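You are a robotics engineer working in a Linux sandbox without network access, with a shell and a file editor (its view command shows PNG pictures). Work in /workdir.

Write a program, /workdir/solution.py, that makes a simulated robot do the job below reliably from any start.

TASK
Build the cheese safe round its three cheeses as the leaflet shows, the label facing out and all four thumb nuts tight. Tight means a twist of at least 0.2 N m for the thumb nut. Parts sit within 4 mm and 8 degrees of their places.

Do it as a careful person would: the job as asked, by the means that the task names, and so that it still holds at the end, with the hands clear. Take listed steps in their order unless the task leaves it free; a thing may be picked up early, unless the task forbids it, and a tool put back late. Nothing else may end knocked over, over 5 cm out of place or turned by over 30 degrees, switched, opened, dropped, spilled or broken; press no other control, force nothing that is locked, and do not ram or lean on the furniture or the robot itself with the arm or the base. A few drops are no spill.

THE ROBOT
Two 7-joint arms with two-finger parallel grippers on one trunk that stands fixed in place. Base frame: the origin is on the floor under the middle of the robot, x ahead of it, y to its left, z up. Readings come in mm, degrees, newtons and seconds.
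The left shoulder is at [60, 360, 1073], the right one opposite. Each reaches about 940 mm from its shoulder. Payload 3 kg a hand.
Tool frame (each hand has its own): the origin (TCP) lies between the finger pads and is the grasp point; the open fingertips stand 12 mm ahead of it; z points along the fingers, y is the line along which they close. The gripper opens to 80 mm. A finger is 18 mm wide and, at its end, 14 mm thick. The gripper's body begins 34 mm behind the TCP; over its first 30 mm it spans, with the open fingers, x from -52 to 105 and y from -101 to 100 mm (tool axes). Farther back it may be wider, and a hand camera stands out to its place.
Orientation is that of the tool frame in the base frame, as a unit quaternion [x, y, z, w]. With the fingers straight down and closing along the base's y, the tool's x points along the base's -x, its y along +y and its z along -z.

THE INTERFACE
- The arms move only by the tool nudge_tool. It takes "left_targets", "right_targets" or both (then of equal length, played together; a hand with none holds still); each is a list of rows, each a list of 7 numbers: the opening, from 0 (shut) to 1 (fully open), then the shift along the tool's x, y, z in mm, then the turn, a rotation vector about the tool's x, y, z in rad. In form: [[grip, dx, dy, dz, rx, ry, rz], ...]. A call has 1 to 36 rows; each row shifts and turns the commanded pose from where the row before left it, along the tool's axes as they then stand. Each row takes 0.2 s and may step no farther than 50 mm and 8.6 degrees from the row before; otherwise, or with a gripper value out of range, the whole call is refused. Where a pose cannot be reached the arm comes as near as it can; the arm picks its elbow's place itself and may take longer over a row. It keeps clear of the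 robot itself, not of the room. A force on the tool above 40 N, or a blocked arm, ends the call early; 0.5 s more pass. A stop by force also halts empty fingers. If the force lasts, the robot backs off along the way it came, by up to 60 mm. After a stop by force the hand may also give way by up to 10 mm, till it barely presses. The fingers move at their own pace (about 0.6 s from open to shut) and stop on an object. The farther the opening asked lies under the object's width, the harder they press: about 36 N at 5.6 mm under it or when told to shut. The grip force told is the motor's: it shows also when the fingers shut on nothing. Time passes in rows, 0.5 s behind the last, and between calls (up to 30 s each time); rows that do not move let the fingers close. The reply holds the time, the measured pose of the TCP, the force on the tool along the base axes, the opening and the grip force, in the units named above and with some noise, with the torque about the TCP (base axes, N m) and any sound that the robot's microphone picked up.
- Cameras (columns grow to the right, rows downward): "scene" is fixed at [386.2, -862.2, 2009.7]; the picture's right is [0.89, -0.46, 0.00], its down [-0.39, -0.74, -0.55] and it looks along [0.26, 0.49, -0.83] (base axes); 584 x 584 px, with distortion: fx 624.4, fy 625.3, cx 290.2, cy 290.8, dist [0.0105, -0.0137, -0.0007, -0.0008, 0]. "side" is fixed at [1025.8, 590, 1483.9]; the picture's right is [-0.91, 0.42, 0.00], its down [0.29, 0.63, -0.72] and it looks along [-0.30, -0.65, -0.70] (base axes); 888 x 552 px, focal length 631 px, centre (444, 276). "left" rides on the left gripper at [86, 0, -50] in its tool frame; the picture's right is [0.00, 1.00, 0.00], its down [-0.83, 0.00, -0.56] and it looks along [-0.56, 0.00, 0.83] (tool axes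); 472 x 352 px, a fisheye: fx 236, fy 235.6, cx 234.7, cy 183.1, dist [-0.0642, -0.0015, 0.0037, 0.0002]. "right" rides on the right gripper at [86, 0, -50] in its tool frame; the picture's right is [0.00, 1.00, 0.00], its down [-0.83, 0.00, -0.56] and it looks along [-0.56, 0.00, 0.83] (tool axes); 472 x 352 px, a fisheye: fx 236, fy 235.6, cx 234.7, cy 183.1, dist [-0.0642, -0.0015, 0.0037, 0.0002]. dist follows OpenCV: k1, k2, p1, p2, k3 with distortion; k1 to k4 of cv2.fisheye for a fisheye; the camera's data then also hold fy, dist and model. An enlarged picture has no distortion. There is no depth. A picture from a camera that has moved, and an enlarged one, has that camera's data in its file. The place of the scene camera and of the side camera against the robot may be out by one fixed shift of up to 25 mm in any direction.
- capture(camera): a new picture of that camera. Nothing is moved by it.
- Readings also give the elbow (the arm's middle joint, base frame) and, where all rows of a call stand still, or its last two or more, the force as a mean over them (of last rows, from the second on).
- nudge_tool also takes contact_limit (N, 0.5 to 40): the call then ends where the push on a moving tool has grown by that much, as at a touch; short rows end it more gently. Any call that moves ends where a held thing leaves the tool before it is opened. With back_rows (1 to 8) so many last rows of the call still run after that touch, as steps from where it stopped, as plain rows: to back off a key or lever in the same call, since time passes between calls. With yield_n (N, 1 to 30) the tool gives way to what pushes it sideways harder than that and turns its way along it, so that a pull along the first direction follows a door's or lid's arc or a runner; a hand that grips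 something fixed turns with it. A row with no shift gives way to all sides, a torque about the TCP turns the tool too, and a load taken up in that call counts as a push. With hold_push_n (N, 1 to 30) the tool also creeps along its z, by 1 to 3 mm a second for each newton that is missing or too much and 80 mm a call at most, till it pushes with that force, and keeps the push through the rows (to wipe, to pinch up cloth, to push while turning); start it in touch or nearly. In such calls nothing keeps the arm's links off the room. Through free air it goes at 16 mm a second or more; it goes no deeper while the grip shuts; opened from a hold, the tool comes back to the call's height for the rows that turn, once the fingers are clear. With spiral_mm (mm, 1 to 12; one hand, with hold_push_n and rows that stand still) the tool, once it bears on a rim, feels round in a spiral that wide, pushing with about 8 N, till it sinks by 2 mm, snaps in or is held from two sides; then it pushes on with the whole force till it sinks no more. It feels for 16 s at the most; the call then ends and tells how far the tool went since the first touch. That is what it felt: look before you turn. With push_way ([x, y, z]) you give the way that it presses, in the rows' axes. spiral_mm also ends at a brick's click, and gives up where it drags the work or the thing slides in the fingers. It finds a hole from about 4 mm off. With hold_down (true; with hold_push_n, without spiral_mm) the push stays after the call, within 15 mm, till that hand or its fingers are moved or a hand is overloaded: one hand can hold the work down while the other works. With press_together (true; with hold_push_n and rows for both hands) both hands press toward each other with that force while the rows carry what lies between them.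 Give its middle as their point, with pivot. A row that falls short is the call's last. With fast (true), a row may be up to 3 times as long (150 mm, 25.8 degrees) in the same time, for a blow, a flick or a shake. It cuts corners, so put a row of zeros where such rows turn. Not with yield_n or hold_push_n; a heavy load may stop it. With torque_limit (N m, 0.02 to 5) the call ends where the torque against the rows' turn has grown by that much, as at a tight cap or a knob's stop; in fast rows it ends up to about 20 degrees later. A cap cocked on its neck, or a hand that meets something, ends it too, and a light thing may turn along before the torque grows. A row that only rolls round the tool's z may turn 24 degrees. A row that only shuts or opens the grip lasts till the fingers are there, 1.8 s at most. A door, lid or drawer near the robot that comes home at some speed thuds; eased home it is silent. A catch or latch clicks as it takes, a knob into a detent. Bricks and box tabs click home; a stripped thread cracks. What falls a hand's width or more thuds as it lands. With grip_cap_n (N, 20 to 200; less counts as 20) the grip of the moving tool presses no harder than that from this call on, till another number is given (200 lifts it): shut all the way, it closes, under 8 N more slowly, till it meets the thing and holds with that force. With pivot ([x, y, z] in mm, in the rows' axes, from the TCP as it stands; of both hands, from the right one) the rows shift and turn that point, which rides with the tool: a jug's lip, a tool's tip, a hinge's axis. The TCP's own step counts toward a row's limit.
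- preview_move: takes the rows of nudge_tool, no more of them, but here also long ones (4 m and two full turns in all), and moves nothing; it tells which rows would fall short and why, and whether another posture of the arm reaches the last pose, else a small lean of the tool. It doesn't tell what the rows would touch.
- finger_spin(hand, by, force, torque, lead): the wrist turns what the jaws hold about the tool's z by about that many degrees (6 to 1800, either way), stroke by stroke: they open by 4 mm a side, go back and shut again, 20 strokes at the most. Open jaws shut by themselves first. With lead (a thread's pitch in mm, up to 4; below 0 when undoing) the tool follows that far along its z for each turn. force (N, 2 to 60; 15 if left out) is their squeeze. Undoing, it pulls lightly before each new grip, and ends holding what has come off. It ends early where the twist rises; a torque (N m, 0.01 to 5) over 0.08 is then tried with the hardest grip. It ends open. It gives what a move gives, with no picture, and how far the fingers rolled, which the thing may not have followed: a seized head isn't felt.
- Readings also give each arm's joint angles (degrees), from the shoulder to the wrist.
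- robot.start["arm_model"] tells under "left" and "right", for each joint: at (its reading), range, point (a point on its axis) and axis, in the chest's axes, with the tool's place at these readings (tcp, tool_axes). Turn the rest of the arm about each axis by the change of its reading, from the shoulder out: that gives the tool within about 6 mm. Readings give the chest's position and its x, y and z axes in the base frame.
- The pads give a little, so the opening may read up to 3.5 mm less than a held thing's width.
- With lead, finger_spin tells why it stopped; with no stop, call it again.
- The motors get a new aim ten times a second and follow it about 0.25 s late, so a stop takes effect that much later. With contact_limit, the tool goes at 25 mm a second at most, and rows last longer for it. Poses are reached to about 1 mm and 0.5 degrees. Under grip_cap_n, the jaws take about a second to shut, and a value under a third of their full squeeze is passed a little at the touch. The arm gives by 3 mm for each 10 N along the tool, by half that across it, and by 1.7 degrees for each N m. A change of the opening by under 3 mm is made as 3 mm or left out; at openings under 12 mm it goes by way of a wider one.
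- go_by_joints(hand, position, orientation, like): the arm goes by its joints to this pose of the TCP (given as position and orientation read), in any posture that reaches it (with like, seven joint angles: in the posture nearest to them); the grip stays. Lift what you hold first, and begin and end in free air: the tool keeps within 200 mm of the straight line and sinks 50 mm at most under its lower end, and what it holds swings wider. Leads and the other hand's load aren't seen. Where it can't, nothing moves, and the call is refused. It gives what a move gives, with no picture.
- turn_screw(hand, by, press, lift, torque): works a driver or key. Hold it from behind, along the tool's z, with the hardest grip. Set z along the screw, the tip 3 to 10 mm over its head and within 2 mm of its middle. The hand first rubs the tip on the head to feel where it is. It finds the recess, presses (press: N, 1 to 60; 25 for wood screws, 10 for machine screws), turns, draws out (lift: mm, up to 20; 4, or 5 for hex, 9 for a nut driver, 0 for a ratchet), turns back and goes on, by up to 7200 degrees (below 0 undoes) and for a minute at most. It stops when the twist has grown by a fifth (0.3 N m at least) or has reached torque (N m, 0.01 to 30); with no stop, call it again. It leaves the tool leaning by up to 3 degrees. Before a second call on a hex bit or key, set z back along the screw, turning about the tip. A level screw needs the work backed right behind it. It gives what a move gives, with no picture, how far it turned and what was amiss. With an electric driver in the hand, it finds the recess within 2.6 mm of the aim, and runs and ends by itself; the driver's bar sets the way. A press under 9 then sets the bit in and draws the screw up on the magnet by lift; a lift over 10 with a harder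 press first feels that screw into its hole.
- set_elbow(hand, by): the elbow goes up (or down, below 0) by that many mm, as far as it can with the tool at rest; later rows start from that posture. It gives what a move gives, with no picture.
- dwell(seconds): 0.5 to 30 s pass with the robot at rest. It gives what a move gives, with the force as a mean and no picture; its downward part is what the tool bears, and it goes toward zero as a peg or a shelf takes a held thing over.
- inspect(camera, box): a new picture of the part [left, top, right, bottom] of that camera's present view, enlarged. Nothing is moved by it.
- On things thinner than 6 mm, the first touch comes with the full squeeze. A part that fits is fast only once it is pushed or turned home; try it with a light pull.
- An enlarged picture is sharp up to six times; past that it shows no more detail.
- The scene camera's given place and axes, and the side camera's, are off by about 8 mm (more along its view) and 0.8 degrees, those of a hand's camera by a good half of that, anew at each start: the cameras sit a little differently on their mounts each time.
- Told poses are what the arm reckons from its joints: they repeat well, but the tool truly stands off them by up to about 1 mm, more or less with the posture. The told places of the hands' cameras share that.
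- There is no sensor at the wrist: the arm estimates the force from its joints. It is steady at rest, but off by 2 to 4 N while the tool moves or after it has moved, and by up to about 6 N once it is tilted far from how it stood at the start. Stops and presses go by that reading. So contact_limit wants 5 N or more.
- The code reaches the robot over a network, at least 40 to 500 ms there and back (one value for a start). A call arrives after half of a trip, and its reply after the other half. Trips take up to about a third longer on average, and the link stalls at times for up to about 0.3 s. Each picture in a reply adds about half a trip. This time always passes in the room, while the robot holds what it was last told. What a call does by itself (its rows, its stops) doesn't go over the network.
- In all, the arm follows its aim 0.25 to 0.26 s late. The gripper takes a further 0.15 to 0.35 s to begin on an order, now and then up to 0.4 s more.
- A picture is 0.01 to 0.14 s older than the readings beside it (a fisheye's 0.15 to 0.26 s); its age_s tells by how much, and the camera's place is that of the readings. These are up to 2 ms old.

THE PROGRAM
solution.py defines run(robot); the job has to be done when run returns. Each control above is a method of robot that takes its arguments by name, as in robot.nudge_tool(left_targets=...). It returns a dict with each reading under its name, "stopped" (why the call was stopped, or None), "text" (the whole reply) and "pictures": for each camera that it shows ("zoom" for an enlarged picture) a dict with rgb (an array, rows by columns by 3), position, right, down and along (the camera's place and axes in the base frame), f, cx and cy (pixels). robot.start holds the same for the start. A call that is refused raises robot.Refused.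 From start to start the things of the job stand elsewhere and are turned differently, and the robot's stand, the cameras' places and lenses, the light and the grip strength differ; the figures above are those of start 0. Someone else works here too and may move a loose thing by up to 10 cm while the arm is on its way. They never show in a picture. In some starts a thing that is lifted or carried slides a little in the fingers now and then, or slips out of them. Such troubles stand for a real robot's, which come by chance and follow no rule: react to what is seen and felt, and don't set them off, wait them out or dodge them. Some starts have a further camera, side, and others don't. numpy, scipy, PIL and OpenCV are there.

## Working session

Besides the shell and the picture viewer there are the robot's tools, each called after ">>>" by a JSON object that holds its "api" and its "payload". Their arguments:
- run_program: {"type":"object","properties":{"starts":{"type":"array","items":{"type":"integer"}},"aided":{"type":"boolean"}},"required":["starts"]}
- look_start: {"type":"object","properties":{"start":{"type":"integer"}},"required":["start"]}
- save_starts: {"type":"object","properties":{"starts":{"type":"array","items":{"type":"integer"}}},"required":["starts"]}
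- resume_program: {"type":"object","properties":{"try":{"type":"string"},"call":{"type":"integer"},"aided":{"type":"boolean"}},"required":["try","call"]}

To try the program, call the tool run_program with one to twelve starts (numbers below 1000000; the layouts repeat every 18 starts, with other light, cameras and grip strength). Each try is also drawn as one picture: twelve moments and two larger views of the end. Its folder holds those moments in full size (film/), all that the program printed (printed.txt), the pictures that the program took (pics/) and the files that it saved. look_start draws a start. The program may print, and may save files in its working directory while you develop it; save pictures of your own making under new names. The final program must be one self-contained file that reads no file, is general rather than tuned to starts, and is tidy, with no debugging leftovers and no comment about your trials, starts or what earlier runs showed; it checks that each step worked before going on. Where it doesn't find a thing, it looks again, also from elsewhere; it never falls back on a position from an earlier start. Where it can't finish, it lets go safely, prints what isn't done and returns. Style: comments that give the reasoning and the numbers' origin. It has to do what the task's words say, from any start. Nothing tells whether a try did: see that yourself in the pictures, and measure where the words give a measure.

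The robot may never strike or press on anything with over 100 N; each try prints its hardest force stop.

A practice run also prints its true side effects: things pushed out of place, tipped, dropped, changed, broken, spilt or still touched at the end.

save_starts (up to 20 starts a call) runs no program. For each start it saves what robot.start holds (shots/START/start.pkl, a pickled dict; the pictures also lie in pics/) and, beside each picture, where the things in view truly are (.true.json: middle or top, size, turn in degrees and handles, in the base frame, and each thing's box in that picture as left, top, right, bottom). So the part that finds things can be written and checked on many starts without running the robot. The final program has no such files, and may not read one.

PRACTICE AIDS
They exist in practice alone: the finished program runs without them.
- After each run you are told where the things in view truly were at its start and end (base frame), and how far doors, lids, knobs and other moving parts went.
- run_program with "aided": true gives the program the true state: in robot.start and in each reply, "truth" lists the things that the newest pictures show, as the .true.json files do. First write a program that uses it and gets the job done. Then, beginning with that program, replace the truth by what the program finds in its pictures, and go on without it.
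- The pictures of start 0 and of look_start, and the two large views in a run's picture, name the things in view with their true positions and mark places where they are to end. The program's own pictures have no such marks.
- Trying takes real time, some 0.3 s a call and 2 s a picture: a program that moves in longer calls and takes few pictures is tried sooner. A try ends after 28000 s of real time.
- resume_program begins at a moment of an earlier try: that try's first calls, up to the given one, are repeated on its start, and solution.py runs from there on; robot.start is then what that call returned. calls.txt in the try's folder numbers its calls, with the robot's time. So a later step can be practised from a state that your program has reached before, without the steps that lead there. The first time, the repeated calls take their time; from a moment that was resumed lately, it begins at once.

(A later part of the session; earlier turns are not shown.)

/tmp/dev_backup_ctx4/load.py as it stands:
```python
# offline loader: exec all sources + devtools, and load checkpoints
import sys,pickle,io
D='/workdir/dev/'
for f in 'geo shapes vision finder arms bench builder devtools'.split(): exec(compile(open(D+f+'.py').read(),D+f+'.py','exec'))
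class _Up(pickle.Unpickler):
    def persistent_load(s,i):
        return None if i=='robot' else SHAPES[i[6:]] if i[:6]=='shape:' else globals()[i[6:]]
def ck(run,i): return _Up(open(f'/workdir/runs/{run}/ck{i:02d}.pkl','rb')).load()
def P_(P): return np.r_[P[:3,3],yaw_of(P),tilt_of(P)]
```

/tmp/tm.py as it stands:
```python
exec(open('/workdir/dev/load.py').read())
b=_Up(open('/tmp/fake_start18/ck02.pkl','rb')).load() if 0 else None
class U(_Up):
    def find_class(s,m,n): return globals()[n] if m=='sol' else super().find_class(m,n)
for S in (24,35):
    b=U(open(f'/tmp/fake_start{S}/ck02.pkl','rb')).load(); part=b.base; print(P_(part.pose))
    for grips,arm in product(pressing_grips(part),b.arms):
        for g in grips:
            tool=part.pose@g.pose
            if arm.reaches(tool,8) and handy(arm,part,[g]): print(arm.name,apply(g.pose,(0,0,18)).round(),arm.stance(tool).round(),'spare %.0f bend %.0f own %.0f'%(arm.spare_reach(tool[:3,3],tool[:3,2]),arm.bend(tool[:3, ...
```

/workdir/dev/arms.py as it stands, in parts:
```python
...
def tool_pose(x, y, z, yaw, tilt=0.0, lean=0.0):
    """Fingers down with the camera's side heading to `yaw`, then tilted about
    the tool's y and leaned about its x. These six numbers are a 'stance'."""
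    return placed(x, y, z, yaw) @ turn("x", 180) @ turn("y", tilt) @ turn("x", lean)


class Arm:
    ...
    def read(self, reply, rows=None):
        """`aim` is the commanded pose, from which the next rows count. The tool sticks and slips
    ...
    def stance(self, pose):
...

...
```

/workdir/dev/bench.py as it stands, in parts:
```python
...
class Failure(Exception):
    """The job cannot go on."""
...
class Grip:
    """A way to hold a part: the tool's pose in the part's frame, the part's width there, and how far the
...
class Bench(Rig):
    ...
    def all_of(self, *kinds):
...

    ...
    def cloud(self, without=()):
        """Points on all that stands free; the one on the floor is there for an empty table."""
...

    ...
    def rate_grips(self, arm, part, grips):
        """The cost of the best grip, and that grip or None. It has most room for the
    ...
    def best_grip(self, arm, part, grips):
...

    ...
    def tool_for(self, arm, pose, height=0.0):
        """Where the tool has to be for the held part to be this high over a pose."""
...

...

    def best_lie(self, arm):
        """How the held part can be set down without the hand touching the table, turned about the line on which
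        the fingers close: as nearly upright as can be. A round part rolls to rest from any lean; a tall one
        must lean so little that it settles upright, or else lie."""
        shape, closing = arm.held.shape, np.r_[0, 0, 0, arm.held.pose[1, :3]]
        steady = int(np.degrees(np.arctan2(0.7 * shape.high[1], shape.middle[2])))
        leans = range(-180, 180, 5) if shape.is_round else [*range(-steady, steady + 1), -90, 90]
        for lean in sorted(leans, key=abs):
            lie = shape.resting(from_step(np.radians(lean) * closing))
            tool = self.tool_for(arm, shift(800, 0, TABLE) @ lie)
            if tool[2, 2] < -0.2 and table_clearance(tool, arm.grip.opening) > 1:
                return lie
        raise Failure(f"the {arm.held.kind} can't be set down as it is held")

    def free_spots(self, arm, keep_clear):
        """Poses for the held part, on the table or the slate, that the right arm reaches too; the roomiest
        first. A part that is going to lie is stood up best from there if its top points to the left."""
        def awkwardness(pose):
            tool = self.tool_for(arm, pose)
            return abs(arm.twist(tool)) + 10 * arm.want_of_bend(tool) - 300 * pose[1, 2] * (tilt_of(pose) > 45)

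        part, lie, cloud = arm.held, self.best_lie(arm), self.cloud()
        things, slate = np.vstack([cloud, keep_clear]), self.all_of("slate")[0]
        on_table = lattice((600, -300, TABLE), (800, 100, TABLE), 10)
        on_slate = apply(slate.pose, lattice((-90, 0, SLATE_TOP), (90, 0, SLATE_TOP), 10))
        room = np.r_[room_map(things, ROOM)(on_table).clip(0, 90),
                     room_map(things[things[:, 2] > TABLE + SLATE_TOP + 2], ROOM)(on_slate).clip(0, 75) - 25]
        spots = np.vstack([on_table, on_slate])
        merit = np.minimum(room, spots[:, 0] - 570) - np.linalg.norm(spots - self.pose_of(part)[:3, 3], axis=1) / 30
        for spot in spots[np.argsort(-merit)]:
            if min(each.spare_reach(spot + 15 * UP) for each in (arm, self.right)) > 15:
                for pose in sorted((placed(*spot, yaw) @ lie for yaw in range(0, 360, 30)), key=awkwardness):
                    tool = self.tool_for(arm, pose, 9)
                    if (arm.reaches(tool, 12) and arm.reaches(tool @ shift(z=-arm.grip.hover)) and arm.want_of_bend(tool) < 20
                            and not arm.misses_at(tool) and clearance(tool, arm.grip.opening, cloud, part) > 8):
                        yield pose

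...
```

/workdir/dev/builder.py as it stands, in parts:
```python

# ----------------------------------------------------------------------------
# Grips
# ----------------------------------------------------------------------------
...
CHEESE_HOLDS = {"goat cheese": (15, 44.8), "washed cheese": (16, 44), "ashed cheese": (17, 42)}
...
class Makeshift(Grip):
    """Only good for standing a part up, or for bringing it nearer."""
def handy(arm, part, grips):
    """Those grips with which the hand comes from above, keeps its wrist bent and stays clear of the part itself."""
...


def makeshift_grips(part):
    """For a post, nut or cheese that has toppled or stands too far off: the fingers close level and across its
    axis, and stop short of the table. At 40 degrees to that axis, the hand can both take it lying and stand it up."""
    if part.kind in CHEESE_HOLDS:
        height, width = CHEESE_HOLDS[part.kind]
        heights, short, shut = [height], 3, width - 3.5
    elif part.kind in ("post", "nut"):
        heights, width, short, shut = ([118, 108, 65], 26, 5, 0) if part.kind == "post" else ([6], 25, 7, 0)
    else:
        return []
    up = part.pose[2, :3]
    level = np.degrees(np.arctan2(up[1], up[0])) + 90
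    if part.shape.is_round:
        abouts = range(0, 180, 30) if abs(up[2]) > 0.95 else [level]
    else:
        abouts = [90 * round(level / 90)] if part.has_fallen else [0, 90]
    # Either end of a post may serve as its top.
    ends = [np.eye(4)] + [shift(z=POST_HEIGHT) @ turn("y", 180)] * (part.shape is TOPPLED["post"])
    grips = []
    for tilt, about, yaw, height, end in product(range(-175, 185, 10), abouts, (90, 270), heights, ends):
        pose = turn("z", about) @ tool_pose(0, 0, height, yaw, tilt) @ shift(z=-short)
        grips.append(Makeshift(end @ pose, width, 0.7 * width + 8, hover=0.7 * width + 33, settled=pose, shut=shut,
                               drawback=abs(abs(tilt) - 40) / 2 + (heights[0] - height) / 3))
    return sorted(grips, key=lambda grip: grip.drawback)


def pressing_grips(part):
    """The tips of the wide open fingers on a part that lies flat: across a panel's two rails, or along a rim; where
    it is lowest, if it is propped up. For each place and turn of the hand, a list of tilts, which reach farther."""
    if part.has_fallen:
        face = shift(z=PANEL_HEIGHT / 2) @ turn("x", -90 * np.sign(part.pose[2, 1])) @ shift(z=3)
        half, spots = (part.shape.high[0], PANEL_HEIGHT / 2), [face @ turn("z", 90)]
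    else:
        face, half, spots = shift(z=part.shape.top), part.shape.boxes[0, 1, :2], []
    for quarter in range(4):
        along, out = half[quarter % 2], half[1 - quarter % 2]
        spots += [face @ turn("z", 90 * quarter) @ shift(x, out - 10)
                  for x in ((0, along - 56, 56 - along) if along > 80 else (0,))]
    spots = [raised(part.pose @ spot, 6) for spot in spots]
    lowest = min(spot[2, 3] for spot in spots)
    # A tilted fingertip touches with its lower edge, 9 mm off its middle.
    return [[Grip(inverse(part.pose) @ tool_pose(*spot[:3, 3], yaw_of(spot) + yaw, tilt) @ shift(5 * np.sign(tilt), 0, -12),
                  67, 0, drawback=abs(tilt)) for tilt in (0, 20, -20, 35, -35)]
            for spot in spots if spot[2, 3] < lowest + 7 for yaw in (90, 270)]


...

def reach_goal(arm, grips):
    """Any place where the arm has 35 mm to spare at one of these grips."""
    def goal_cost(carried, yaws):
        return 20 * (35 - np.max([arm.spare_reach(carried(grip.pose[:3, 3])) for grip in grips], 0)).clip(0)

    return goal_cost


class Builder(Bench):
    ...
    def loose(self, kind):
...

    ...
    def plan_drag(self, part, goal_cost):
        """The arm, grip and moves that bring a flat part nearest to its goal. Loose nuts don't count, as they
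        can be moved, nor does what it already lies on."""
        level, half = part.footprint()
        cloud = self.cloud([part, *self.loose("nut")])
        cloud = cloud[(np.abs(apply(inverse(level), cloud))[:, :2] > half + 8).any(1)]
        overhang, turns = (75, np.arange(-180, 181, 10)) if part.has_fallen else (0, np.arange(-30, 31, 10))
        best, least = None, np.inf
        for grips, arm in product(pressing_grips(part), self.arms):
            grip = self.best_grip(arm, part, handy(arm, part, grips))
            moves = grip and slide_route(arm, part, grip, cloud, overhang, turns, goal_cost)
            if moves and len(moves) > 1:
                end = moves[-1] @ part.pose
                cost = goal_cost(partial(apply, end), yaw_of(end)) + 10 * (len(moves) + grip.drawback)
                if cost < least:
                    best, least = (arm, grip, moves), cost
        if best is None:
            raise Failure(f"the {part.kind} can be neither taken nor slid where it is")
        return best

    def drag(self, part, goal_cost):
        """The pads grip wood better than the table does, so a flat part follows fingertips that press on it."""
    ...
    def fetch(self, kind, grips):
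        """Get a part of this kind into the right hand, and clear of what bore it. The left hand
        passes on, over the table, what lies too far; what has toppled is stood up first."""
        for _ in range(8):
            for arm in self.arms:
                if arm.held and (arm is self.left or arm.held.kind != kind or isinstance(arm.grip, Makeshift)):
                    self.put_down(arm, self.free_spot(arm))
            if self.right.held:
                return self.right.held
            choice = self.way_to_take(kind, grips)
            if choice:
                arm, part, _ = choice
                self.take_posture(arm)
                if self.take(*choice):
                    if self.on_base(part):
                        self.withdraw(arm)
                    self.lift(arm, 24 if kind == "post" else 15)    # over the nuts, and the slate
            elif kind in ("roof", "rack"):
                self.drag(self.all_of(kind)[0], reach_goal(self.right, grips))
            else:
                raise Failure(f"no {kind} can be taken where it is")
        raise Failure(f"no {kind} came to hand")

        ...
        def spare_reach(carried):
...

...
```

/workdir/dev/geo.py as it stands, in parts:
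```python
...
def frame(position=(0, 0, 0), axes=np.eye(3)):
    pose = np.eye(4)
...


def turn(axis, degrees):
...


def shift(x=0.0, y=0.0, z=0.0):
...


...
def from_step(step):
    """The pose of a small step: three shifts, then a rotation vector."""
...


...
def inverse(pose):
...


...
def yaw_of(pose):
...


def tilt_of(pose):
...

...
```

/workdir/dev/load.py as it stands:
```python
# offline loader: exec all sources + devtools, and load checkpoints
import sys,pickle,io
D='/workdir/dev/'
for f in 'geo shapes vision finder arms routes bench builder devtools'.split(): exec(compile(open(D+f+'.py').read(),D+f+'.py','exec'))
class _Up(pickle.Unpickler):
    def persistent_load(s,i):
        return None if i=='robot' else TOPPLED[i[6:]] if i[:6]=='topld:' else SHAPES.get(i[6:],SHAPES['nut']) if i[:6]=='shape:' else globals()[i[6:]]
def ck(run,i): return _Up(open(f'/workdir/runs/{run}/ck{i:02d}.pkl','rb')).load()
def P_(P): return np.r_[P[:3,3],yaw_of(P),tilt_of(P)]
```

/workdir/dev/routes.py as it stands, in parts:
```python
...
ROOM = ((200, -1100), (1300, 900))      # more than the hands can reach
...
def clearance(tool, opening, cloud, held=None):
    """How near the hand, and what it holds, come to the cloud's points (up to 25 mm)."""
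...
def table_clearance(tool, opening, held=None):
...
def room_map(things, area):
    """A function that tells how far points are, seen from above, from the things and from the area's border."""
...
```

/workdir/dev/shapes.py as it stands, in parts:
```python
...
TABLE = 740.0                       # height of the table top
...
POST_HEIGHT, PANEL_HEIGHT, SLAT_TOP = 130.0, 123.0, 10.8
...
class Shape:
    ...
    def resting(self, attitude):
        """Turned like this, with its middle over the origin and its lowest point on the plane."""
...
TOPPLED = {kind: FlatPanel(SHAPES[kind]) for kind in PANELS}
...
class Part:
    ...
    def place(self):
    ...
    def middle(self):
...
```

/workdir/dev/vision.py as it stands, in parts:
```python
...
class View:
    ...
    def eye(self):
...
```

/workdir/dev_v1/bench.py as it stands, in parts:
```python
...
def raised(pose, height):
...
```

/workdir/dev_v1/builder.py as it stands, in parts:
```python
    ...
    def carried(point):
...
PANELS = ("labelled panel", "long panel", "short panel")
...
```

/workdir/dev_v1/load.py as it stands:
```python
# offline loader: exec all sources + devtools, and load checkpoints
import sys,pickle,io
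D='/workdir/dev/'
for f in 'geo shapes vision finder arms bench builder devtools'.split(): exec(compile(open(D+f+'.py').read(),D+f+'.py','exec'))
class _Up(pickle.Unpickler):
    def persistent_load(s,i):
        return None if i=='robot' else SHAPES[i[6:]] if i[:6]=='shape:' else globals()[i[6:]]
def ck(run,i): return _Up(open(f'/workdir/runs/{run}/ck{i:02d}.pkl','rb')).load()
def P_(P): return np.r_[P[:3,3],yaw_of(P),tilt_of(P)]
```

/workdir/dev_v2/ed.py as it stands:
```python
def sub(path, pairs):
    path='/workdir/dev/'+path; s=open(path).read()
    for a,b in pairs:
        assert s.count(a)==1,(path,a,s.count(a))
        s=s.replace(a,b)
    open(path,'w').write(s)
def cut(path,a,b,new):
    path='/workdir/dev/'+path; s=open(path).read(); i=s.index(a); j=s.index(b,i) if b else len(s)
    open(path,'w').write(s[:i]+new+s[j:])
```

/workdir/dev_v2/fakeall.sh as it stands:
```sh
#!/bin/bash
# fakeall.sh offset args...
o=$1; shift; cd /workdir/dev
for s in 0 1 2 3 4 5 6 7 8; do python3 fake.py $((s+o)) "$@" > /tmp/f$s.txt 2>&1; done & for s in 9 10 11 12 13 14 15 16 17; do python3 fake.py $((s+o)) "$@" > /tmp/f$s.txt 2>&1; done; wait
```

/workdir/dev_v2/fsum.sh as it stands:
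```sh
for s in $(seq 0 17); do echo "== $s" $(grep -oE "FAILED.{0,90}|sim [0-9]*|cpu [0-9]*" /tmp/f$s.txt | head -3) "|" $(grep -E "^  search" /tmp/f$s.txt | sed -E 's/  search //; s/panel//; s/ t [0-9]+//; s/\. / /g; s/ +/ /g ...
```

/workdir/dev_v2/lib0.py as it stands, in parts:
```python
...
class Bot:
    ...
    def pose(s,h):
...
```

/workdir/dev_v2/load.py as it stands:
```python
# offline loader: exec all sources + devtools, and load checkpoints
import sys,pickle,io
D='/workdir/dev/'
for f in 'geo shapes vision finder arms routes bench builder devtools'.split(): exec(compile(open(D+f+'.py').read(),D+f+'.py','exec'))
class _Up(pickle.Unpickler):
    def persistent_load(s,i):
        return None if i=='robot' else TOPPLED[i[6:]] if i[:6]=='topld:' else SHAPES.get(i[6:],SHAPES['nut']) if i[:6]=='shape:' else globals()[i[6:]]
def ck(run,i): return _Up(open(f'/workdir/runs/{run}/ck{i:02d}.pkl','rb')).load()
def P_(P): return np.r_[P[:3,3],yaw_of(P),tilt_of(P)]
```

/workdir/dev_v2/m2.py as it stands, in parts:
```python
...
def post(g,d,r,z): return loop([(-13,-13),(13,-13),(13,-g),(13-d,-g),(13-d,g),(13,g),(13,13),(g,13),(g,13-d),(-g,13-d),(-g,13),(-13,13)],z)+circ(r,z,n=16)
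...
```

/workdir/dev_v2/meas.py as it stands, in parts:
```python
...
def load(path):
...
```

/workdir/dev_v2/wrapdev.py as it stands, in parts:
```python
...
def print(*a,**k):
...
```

```bash
cd /workdir; python3 - <<'EOF'
exec(open('/workdir/dev/ed.py').read())
sub('builder.py',[("for tilt in (0, 20, -20, 35, -35)]","for tilt in (0, 20, -20, 28, -28, 35, -35)]"),
("else ([6], 25, 7, 0)","else ([6, 11], 25, 7, 0)"),("+ (heights[0] - height) / 3","+ abs(heights[0] - height) / 3")])
EOF
python3 dev/build.py; bash dev/fakeall.sh 18 clear move=roof,base,nut;  bash dev/fsum.sh 0 2 | cut -c1-220;  bash dev/fakeall.sh 36 clear drop=nut,post,cheese p=0.03;  bash dev/fsum.sh 0 2 | cut -c1-220
```

```text
== 0 sim 1082 cpu 15 |
!! joints right wrist [29, 56, -13, 93, 9, 6, 13] [784, -156, 765, 182, -28, 0] 
== 1 sim 1093 cpu 19 |
== 2 sim 1073 cpu 19 |
== 3 sim 1041 cpu 17 |
== 4 FAILED slide the base to the work place Failure('there is no way to slide the base to where the sim 115 cpu 5 |
== 5 sim 1083 cpu 16 |
== 6 sim 1107 cpu 19 |
== 7 sim 1049 cpu 15 |
== 8 sim 1070 cpu 16 |
== 9 sim 1065 cpu 15 |
!! joints left wrist [97, 54, -58, 124, 114, 3, -46] [587, 125, 879, 186, -45, 0] long panel
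== 10 sim 1064 cpu 15 |
== 11 sim 1065 cpu 15 |
== 12 sim 1113 cpu 20 |
== 13 sim 1093 cpu 18 |
== 14 sim 1053 cpu 17 |
== 15 sim 1051 cpu 14 |
== 16 sim 1068 cpu 15 |
== 17 FAILED slide the base to the work place Failure('there is no way to slide the base to where the sim 134 cpu 6 |
== 0 FAILED ashed cheese Failure('no ashed cheese can be taken where it is') sim 102 cpu 2 |
== 1 FAILED post 3 Failure('no post can be taken where it is') sim 535 cpu 26 |
!! preview short right
!! reach/twist right [ 718. -217.  853.  197.   35.    0.] -39.85452692385428
== 2 FAILED washed cheese Failure('no washed cheese can be taken where it is') sim 123 cpu 2 |
== 3 FAILED goat cheese Failure('no goat cheese can be taken where it is') sim 96 cpu 3 |
== 4 FAILED post 4 Failure('no post can be taken where it is') sim 434 cpu 10 |
!! preview short right
!! preview short right
== 5 FAILED nut 2 Failure('no nut came to hand') sim 1001 cpu 22 |
!! joints right wrist [58, 48, -29, 105, -33, 6, 78] [655, 25, 801, 177, -35, 0] post
!! preview short left
== 6 FAILED ashed cheese Failure('no ashed cheese can be taken where it is') sim 184 cpu 13 |
!! preview short right
!! preview short right
== 7 FAILED goat cheese Failure('no goat cheese can be taken where it is') sim 111 cpu 3 |
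== 8 FAILED post 4 Failure('no post can be taken where it is') sim 512 cpu 15 |
!! preview short right
!! reach/twist right [ 716. -213.  901.  190.   35.   -0.] -48.04001075261954
== 9 FAILED ashed cheese Failure('no ashed cheese can be taken where it is') sim 115 cpu 2 |
== 10 FAILED ashed cheese Failure('no ashed cheese can be taken where it is') sim 141 cpu 5 |
!! preview short right
!! joints right miss [16, 78, -4, 22, -10, 112, -25] [740, -240, 859, 217, 35, 0] 
== 11 FAILED nut 2 Failure('no nut came to hand') sim 1269 cpu 28 |
!! close right None -2.5 16.8 [ 733. -171.  782.  300.   60.   -0.] post
!! close right None -23.4 25.0 [ 720. -148.  797.  300.   60.   -0.] post
== 12 FAILED post 4 Failure('it went wrong eight times') sim 857 cpu 40 |
!! joints right wrist [45, 38, -36, 112, 0, 3, 35] [768, -231, 923, 166, -39, 0] post
!! joints right wrist [20, 39, -9, 108, -15, 1, 26] [764, -203, 855, 183, -32, 0] post
== 13 FAILED post 2 Failure('it went wrong eight times') sim 632 cpu 22 |
!! close right None 1.9 22.1 [ 736. -185.  782.  300.   55.   -0.] post
!! close right None -9.3 25.0 [ 722. -162.  800.  300.   55.   -0.] post
== 14 FAILED nut 3 Failure('no nut can be taken where it is') sim 1472 cpu 64 |
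!! preview short right
!! preview short right
== 15 FAILED post 4 Failure('no post can be taken where it is') sim 626 cpu 19 |
!! preview short right
!! joints right wrist [26, 39, -14, 108, -11, 6, 32] [760, -194, 856, 177, -30, 0] post
== 16 FAILED nut 2 Failure('no nut came to hand') sim 1111 cpu 29 |
!! preview short right
!! reach/twist right [ 717. -223.  859.  190.   35.   -0.] -46.62992894999468
== 17 FAILED washed cheese Failure('no washed cheese can be taken where it is') sim 269 cpu 20 |
!! preview short right
!! joints right miss [29, 90, -21, 18, -22, 107, -54] [742, -210, 798, 256, 55, 0] 
```

```bash
cd /workdir; for f in 0 2 3 7 9 1 4 5; do echo "== $f"; grep -E "search|FAILED" /tmp/f$f.txt | tail -7 | cut -c1-120; done
```

```text
== 0
  search ashed cheese [ 713. -293.  758.] yaw 151 tilt 103 t 97
FAILED ashed cheese Failure('no ashed cheese can be taken where it is')
== 2
  search washed cheese [ 703. -269.  762.] yaw 102 tilt 90 t 118
FAILED washed cheese Failure('no washed cheese can be taken where it is')
== 3
  search goat cheese [ 706. -226.  762.] yaw -85 tilt 90 t 91
FAILED goat cheese Failure('no goat cheese can be taken where it is')
== 7
  search goat cheese [ 709. -247.  762.] yaw -1 tilt 90 t 75
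  search goat cheese [ 760. -230.  755.] yaw 0 tilt 0 t 91
  search goat cheese [ 878. -405.  762.] yaw -9 tilt 90 t 105
FAILED goat cheese Failure('no goat cheese can be taken where it is')
== 9
  search ashed cheese [ 718. -277.  758.] yaw 62 tilt 103 t 96
  search ashed cheese [ 802. -335.  758.] yaw 42 tilt 103 t 110
FAILED ashed cheese Failure('no ashed cheese can be taken where it is')
== 1
  search post [743.  46. 753.] yaw 28 tilt 90 t 362
  search post [750.  10. 753.] yaw 60 tilt 90 t 382
  search post [730.  40. 805.] yaw 0 tilt 0 t 405
  search post [770.  91. 753.] yaw 53 tilt 90 t 454
  search post [617. 275. 753.] yaw -172 tilt 90 t 466
  search post [750. -10. 805.] yaw 0 tilt 0 t 489
FAILED post 3 Failure('no post can be taken where it is')
== 4
  search post [ 764. -242.  753.] yaw 119 tilt 90 t 244
  search post [ 770. -230.  805.] yaw 0 tilt 0 t 262
  search post [732. -63. 753.] yaw 44 tilt 90 t 343
  search post [780. -60. 805.] yaw 0 tilt 0 t 361
  search post [759. -47. 753.] yaw -165 tilt 90 t 377
  search post [770. -50. 805.] yaw 0 tilt 0 t 394
FAILED post 4 Failure('no post can be taken where it is')
== 5
  search nut [ 760. -190.  752.] yaw -0 tilt 90 t 900
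  search nut [ 760. -190.  752.] yaw -0 tilt 90 t 915
  search nut [ 760. -190.  752.] yaw -0 tilt 90 t 931
  search nut [ 760. -190.  752.] yaw -0 tilt 90 t 946
  search nut [ 760. -190.  752.] yaw -0 tilt 90 t 962
  search nut [ 760. -190.  752.] yaw -0 tilt 90 t 977
FAILED nut 2 Failure('no nut came to hand')
```

```bash
cd /workdir; tail -32 /tmp/fake_start40/log.txt | grep -v "^ \|fit" | cut -c1-130 | head -20; grep -v "fit" /tmp/fake_start41/log.txt | grep '^\[' | tail -32 | cut -c1-130 | head -24
```

```text
[285 400] play r1 [770. -50. 887. 180.  -0.   0.] w39.0 g0 F[0 0 0] M[0. 0. 0.]  
[286 402] play r6 [770. -50. 862. 180.  -0.   0.] w39.0 g0 F[0 0 0] M[0. 0. 0.] {'contact_limit': 7.0} 
[287 403] play r1 [770. -50. 862. 180.  -0.   0.] w26 g30 F[0 0 0] M[0.  0.  0.3]  
[288 404] play r2 [770. -50. 886. 180.  -0.   0.] w26 g30 F[0 0 0] M[0.  0.  0.3]  
[289 411] play r29 [ 819. -461. 1056.  180.   -0.    0.] w26 g30 F[0 0 0] M[0.  0.  0.3]  
[291 415] play r14 [ 599. -541. 1042.  180.   -0.    0.] w26 g30 F[0 0 0] M[0.  0.  0.3]  
[293 417] play r2 [ 599. -541. 1031.  180.   -0.    0.] w26 g30 F[0 0 0] M[0.  0.  0.3]  
[294 419] play r7 [ 599. -541. 1022.  180.   -0.    0.] w26 g30 F[0 0 0] M[0.  0.  0.3] {'contact_limit': 6.0} 
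[295 425] play r28 [ 599. -541.  888.  180.   -0.    0.] w26 g30 F[0 0 0] M[0.  0.  0.3] {'contact_limit': 7.0} 
[296 428] play r10 [ 599.  -541.   874.5  180.    -0.     0. ] w26 g30 F[0 0 0] M[0.  0.  0.3] {'contact_limit': 6.0} 
[297 429] play r1 [ 599.  -541.   874.5  180.    -0.     0. ] w39.0 g0 F[0 0 0] M[0. 0. 0.]  
[298 430] play r2 [ 599.  -541.   919.5  180.    -0.     0. ] w39.0 g0 F[0 0 0] M[0. 0. 0.]  
[299 431] ===== 11 post 4
[299 431] EXC Traceback (most recent call last):
sol.Failure: no post can be taken where it is

[299 431] PRINT 
FAILED post 4 Failure('no post can be taken where it is')
[300 432] play l2 [ 640.  470. 1020.  180.   -0.    0.] w39.0 g0 F[0 0 0] M[0. 0. 0.] r2 [ 599.  -541.   919.5  180.    -0.     0.
[301 433] play l2 [ 640.  470. 1020.  180.   -0.    0.] w39.0 g0 F[0 0 0] M[0. 0. 0.]  
[632 952] play r8 [ 758.81 -190.    759.06  180.     15.      0.  ] w38.0 g0 F[0 0 0] M[0. 0. 0.] {'contact_limit': 7.0} 
[633 953] play r1 [ 758.81 -190.    759.06  180.     15.      0.  ] w25 g30 F[0 0 0] M[0.  0.  0.3]  
[634 954] play r1 [ 758.81 -190.    774.06  180.     15.      0.  ] w25 g30 F[0 0 0] M[0.  0.  0.3]  
[637 956] play r6 [ 754.74 -190.    779.24  180.    -25.      0.  ] w25 g30 F[0 0 0] M[0.  0.  0.3]  
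[639 958] play r1 [ 754.74 -190.    764.24  180.    -25.      0.  ] w25 g30 F[0 0 0] M[0.  0.  0.3]  
[640 959] play r4 [ 754.74 -190.    758.54  180.    -25.      0.  ] w25 g30 F[0 0 0] M[0.  0.  0.3] {'contact_limit': 7.0} 
[641 960] play r1 [ 754.74 -190.    758.54  180.    -25.      0.  ] w38.0 g0 F[0 0 0] M[0. 0. 0.]  
[642 962] play r3 [ 733.4  -190.    804.31  180.    -25.      0.  ] w38.0 g0 F[0 0 0] M[0. 0. 0.]  
[644 964] play r6 [ 771.88 -190.    807.84  180.     15.      0.  ] w38.0 g0 F[0 0 0] M[0. 0. 0.]  
[646 965] play r1 [ 766.71 -190.    788.52  180.     15.      0.  ] w38.0 g0 F[0 0 0] M[0. 0. 0.]  
[647 968] play r8 [ 758.81 -190.    759.06  180.     15.      0.  ] w38.0 g0 F[0 0 0] M[0. 0. 0.] {'contact_limit': 7.0} 
[648 969] play r1 [ 758.81 -190.    759.06  180.     15.      0.  ] w25 g30 F[0 0 0] M[0.  0.  0.3]  
[649 970] play r1 [ 758.81 -190.    774.06  180.     15.      0.  ] w25 g30 F[0 0 0] M[0.  0.  0.3]  
[652 972] play r6 [ 754.74 -190.    779.24  180.    -25.      0.  ] w25 g30 F[0 0 0] M[0.  0.  0.3]  
[654 973] play r1 [ 754.74 -190.    764.24  180.    -25.      0.  ] w25 g30 F[0 0 0] M[0.  0.  0.3]  
[655 975] play r4 [ 754.74 -190.    758.54  180.    -25.      0.  ] w25 g30 F[0 0 0] M[0.  0.  0.3] {'contact_limit': 7.0} 
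[656 976] play r1 [ 754.74 -190.    758.54  180.    -25.      0.  ] w38.0 g0 F[0 0 0] M[0. 0. 0.]  
[657 977] play r3 [ 733.4  -190.    804.31  180.    -25.      0.  ] w38.0 g0 F[0 0 0] M[0. 0. 0.]  
[659 979] play r6 [ 771.88 -190.    807.84  180.     15.      0.  ] w38.0 g0 F[0 0 0] M[0. 0. 0.]  
[661 981] play r1 [ 766.71 -190.    788.52  180.     15.      0.  ] w38.0 g0 F[0 0 0] M[0. 0. 0.]  
[662 983] play r8 [ 758.81 -190.    759.06  180.     15.      0.  ] w38.0 g0 F[0 0 0] M[0. 0. 0.] {'contact_limit': 7.0} 
[663 984] play r1 [ 758.81 -190.    759.06  180.     15.      0.  ] w25 g30 F[0 0 0] M[0.  0.  0.3]  
[664 985] play r1 [ 758.81 -190.    774.06  180.     15.      0.  ] w25 g30 F[0 0 0] M[0.  0.  0.3]  
[664 985] EXC Traceback (most recent call last):
```

```bash
cd /workdir; cat > /tmp/tn.py <<'EOF'
exec(open('/tmp/tm.py').read().split('for S in')[0])
b=U(open(f'/tmp/fake_start41/ck18.pkl','rb')).load(); part=b.loose('nut')[0]
part.pose=shift(760,-190,TABLE)@part.shape.resting(turn('y',-90))
for arm in b.arms[1:]:
    G=handy(arm,part,makeshift_grips(part)); print(arm.name,len(G))
    for g in G[:14]: print(arm.stance(part.pose@g.pose).round(),round(g.drawback),round(table_clearance(part.pose@g.pose,g.opening),1),round(clearance(part.pose@g.pose,g.opening,b.cloud([part]))),b.rate_grips(arm,part,[g])[0])
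print([(p.kind,p.place.round()) for p in b.parts if p.kind in('base','slate','nut')])
b=U(open(f'/tmp/fake_start40/ck11.pkl','rb')).load(); part=b.loose('post')[0]; print(P_(part.pose),part.middle,[p.place.round() for p in b.parts if np.linalg.norm((p.place-part.middle)[:2])<150])
EOF
python3 /tmp/tn.py; grep -E "search" /tmp/f4.txt | grep post | head -20
```

```text
right 20
[ 760. -190.  759.  360.   25.    0.] 12 4.0 14 16.64662210882484
[ 760. -190.  759.  180.  -25.    0.] 12 4.0 0 inf
[ 755. -190.  759.  360.   25.    0.] 14 4.0 14 18.312238978660492
[ 755. -190.  759.  180.  -25.    0.] 14 4.0 1 inf
[ 761. -190.  759.  360.   15.    0.] 18 5.1 16 21.3823212485855
[ 761. -190.  759.  180.  -15.   -0.] 18 5.1 16 20.685169023138002
[ 756. -190.  759.  360.   15.    0.] 19 5.1 15 23.11213608695147
[ 756. -190.  759.  180.  -15.   -0.] 19 5.1 15 22.41707695445083
[ 762. -190.  759.  360.    5.    0.] 22 6.5 25 25.44882553038264
[ 762. -190.  759.  180.   -5.   -0.] 22 6.5 25 24.751174469617364
[ 757. -190.  759.  360.    5.    0.] 24 6.5 25 27.114449041129028
[ 757. -190.  759.  180.   -5.   -0.] 24 6.5 25 26.41888429220431
[ 764. -190.  759.  360.   -5.    0.] 28 6.5 25 30.449077972132866
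[ 764. -190.  759.  180.    5.   -0.] 28 6.5 25 29.750922027867137
[('base', array([ 672., -437.,  740.])), ('nut', array([ 737., -536.,  894.])), ('nut', array([ 769., -190.,  752.])), ('nut', array([725.,  57., 740.])), ('nut', array([681.,  40., 740.])), ('slate', array([ 631., -170.,  740.]))]
[ 855.62 -122.47  753.   -175.54   90.  ] [ 860.68 -187.27  753.  ] [array([ 856., -122.,  753.])]
  search post [731.  95. 753.] yaw -75 tilt 90 t 184
  search post [ 861. -187.  753.] yaw -176 tilt 90 t 198
  search post [ 773. -255.  753.] yaw -85 tilt 90 t 209
  search post [ 770. -230.  805.] yaw 0 tilt 0 t 228
  search post [ 764. -242.  753.] yaw 119 tilt 90 t 244
  search post [ 770. -230.  805.] yaw 0 tilt 0 t 262
  search post [732. -63. 753.] yaw 44 tilt 90 t 343
  search post [780. -60. 805.] yaw 0 tilt 0 t 361
  search post [759. -47. 753.] yaw -165 tilt 90 t 377
  search post [770. -50. 805.] yaw 0 tilt 0 t 394
```

```bash
cd /workdir; cat > /tmp/tn.py <<'EOF'
exec(open('/tmp/tm.py').read().split('for S in')[0])
b=U(open(f'/tmp/fake_start41/ck18.pkl','rb')).load(); part=b.loose('nut')[0]
part.pose=shift(760,-190,TABLE)@part.shape.resting(turn('y',90)); arm=b.right
g=b.best_grip(arm,part,handy(arm,part,makeshift_grips(part))); print(arm.stance(part.pose@g.pose),g.drawback)
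part.pose,part.hand,arm.held,arm.grip=inverse(g.settled),'right',part,g
lie=b.best_lie(arm); print(tilt_of(lie), arm.stance(b.tool_for(arm,shift(760,-190,TABLE)@lie)))
for lean in range(-100,101,20):
    lie=part.shape.resting(from_step(np.radians(lean)*np.r_[0,0,0,part.pose[1,:3]])); tool=b.tool_for(arm,shift(800,0,TABLE)@lie); print(lean,arm.stance(tool),table_clearance(tool,g.opening))
EOF
python3 /tmp/tn.py
```

```text
[ 758.81 -190.    759.06  180.     15.      0.  ] 17.5
50.00000000000001 [ 754.74 -190.    759.24  180.    -25.      0.  ]
-100 [ 802.34   -0.    746.32  360.     -5.   -180.  ] -292.16301406530556
-80 [ 800.      0.    746.71  360.    -25.   -180.  ] -253.2615691831154
-60 [ 797.65    0.    748.4   360.    -45.   -180.  ] -196.65860154585607
-40 [ 795.58    0.    749.16  360.    -65.   -180.  ] -142.99989331504958
-20 [ 794.05    0.    749.03  360.    -85.   -180.  ] -107.52417500751255
0 [793.24   0.   747.81 180.   -75.    -0.  ] -88.34616481708156
20 [793.24   0.   753.65 180.   -55.    -0.  ] -54.08241739801531
40 [794.06   0.   757.85 180.   -35.     0.  ] -13.2955322692751
60 [795.59   0.   760.11 180.   -15.     0.  ] 6.193111929180532
80 [797.66  -0.   760.02 180.     5.     0.  ] 7.285460346263903
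100 [800.    -0.   759.64 180.    25.     0.  ] 4.958839679335711
```

```bash
cd /workdir; cat > /tmp/e5.py <<'EOF'
exec(open('/workdir/dev/ed.py').read())
cut('builder.py','def makeshift_grips(part):','''# ----------------------------------------------------------------------------
# The job''','''def post_makeshifts(post):
    """For one that has toppled or stands too far off; the fingers stop 5 mm short. At 40 degrees to its axis,
    the hand can both take it lying and stand it up. Either end of one that lies may serve as its top."""
    ends = [np.eye(4)] + [shift(z=POST_HEIGHT) @ turn("y", 180)] * post.has_fallen
    return [Makeshift(end @ pose, 26, 26, hover=50, settled=pose, drawback=abs(abs(tilt) - 40) / 2 + (118 - height) / 3)
            for tilt, yaw, height in product(range(-115, 125, 10), range(0, 360, 90), (118, 108, 65))
            for pose in [tool_pose(0, 0, height, yaw, tilt) @ shift(z=-5)] for end in ends]


def round_makeshifts(part):
    """The same for a nut or a cheese. Best is a grip with which it comes upright between -15 and 45 degrees
    of tilt, as the hand then clears the table. A grip by its two faces can only move it to where there is room."""
    if part.kind == "nut":
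        heights, width, short, squeeze = (6, 11), 25, 7, np.inf
    else:
        heights, width, short, squeeze = CHEESE_HOLDS[part.kind][:1], CHEESE_HOLDS[part.kind][1], 3, 3.5
    level = np.degrees(np.arctan2(part.pose[2, 1], part.pose[2, 0]))
    holds = [(tool_pose(0, 0, height, level + yaw, tilt), width, max(abs(tilt - 15) - 30, 0) / 2 + (height - heights[0]) / 3)
             for tilt, yaw, height in product(range(-175, 185, 10), range(0, 360, 15), heights)]
    holds += [(frame(part.shape.middle) @ turn("z", level + about) @ turn("x", 90) @ tool_pose(0, 0, 0, yaw),
               part.shape.high[2], 40) for about in range(0, 360, 15) for yaw in (0, 180)]
    return [Makeshift(pose @ shift(z=-short), span, 0.7 * width + 8, hover=0.7 * width + 33, shut=max(span - squeeze, 0),
                      drawback=drawback + 30 * slope)
            for pose, span, drawback in holds for slope in [abs(part.pose[2, :3] @ pose[:3, 1])] if slope < 0.45]


def makeshift_grips(part):
    grips = round_makeshifts(part) if part.shape.is_round else post_makeshifts(part) if part.kind == "post" else []
    return sorted(grips, key=lambda grip: grip.drawback)


def pressing_grips(part):
    """The tips of the wide open fingers on a part that lies flat: about its middle, or along a rim; where it is
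    lowest, if it is propped up. For each place and turn of the hand, a list of tilts, which reach farther."""
    if part.has_fallen:
        width, thickness, height = part.shape.high
        face = shift(z=height / 2) @ turn("x", -90 * np.sign(part.pose[2, 1])) @ shift(z=thickness)
        half, spots = (width, height / 2), [face @ turn("z", 90)]
    else:
        face, half, spots = shift(z=part.shape.top), part.shape.boxes[0, 1, :2], []
    for quarter in range(4):
        along, out = half[quarter % 2], half[1 - quarter % 2]
        spare = along - 56      # beside the fingers
        spots += [face @ turn("z", 90 * quarter) @ shift(x, out - 10)
                  for x in ((0, spare, -spare) if spare > 20 else (0,) if spare > 0 else ())]
    spots = [raised(part.pose @ spot, 6) for spot in spots]
    lowest = min(spot[2, 3] for spot in spots)
    # A tilted fingertip touches with its lower edge, 9 mm off its middle.
    return [[Grip(inverse(part.pose) @ tool_pose(*spot[:3, 3], yaw_of(spot) + yaw, tilt) @ shift(5 * np.sign(tilt), 0, -12),
                  67, 0, drawback=abs(tilt)) for tilt in (0, 20, -20, 28, -28, 35, -35)]
            for spot in spots if spot[2, 3] < lowest + 7 for yaw in (90, 270)]


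''')
sub('builder.py',[('''def reach_goal(arm, grips):
    """Any place where the arm has 35 mm to spare at one of these grips."""
    def goal_cost(carried, yaws):
        return 20 * (35 - np.max([arm.spare_reach(carried(grip.pose[:3, 3])) for grip in grips], 0)).clip(0)

    return goal_cost
''','''def reach_goal(arm, grips, things=np.zeros((0, 3))):
    """Any place where the arm has 35 mm to spare at one of these grips, and the hand has room among the things."""
    def goal_cost(carried, yaws):
        places = np.array([carried(grip.pose[:3, 3]) for grip in grips])
        return (20 * (35 - arm.spare_reach(places)).clip(0) + 5 * (110 - room(places)).clip(0)).min(0)

    room = room_map(things, ROOM)
    return goal_cost
'''),
("if part.has_fallen else (0, np.arange(-30, 31, 10))","if part.kind in PANELS else (0, np.arange(-30, 31, 10))"),
('''            elif kind in ("roof", "rack"):
                self.drag(self.all_of(kind)[0], reach_goal(self.right, grips))
''','''            elif flat := [part for part in self.loose(kind) if kind in ("roof", "rack") or part.shape is TOPPLED["post"]]:
                self.drag(flat[0], reach_goal(self.right, grips, self.cloud(flat)))
''')])
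cut('bench.py','    def best_lie(self','    def free_spots(self','''    def best_lie(self, arm):
        """How the held part can be set down with the fingers closing level and the hand off the table: as nearly
        upright as can be. A round part rolls to rest from any lean; a tall one has to settle upright, or else lie."""
        part = arm.held
        steady = np.degrees(np.arctan2(0.7 * part.shape.high[1], part.shape.middle[2]))
        attitudes = [tool_pose(0, 0, 0, 0, tilt) @ frame(axes=part.pose[:3, :3]) for tilt in sorted(range(-77, 78), key=abs)]
        for attitude in sorted(attitudes, key=lambda attitude: tilt_of(attitude) // 2.5):
            lean = tilt_of(attitude)
            lie = part.shape.resting(attitude if lean > 2.5 else np.eye(4))
            if ((part.shape.is_round or lean < max(steady, 2.5) or abs(lean - 90) < 2.5)
                    and table_clearance(self.tool_for(arm, shift(800, 0, TABLE) @ lie), arm.grip.opening) > 1):
                return lie
        raise Failure(f"the {part.kind} can't be set down as it is held")

''')
sub('bench.py',[("if its top points to the left.","if its top points to the right."),("- 300 * pose[1, 2]","+ 300 * pose[1, 2]")])
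EOF
python3 /tmp/e5.py; python3 dev/build.py;  bash dev/fakeall.sh 36 clear drop=nut,post,cheese p=0.012;  bash dev/fsum.sh 0 3 | grep -v "preview short" | cut -c1-220
```

```text
== 0 FAILED ashed cheese Failure('no ashed cheese can be taken where it is') sim 102 cpu 2 |
== 1 sim 1103 cpu 16 |
!! close left post 0.7 25.0 [743.  85. 809. 128.  15.   0.] labelled panel
== 2 sim 1170 cpu 18 |
== 3 FAILED ashed cheese Failure('no ashed cheese can be taken where it is') sim 173 cpu 6 |
!! close right None -11.1 20.3 [ 785. -145.  781.  300.   56.    0.] post
!! close right None -24.0 25.0 [ 772. -122.  799.  300.   56.    0.] post
== 4 FAILED nut 4 Failure('no nut can be taken where it is') sim 1253 cpu 69 |
== 5 sim 1161 cpu 33 |
!! joints right wrist [8, 39, 4, 107, -13, 2, 9] [770, -191, 865, 194, -32, 0] post
== 6 sim 1089 cpu 14 |
== 7 FAILED goat cheese Failure('no goat cheese can be taken where it is') sim 111 cpu 3 |
== 8 sim 1186 cpu 24 |
!! joints right wrist [44, 43, -32, 108, -3, 5, 43] [760, -195, 865, 165, -35, 0] post
== 9 FAILED post 4 Failure('the post can be neither taken nor slid where it is') sim 397 cpu 11 |
!! joints right wrist [56, 47, -18, 108, 6, 5, 25] [610, 63, 784, 196, -25, 0] post
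== 10 FAILED goat cheese Failure('no goat cheese can be taken where it is') sim 128 cpu 5 |
!! joints right miss [16, 78, -4, 22, -10, 112, -25] [740, -240, 859, 217, 35, 0] 
!! reach/twist right [ 740. -240.  859.  217.   35.   -0.] -17.67856795294722
== 11 sim 1311 cpu 25 |
== 12 FAILED ashed cheese Failure('no ashed cheese can be taken where it is') sim 122 cpu 3 |
== 13 FAILED post 4 Failure('the post can be neither taken nor slid where it is') sim 332 cpu 10 |
== 14 FAILED ashed cheese Failure('no ashed cheese can be taken where it is') sim 101 cpu 2 |
== 15 sim 1280 cpu 24 |
!! joints left wrist [34, 33, -11, 117, -4, 3, 18] [686, 94, 866, 167, -29, 0] post
!! joints left wrist [72, 47, -48, 116, 6, 5, 53] [686, 94, 866, 196, -39, 0] post
== 16 sim 1132 cpu 16 |
!! close right None -10.0 18.7 [ 750. -191.  778.  270.   55.   -0.] post
!! close right None -21.2 25.0 [ 750. -165.  797.  270.   55.    0.] post
== 17 FAILED post 3 Failure('no post came to hand') sim 736 cpu 36 |
!! joints right miss [26, 84, -16, 21, -26, 111, -53] [743, -239, 843, 250, 55, 0] 
!! reach/twist right [ 743. -239.  843.  250.   55.    0.] 14.710690886804002
```

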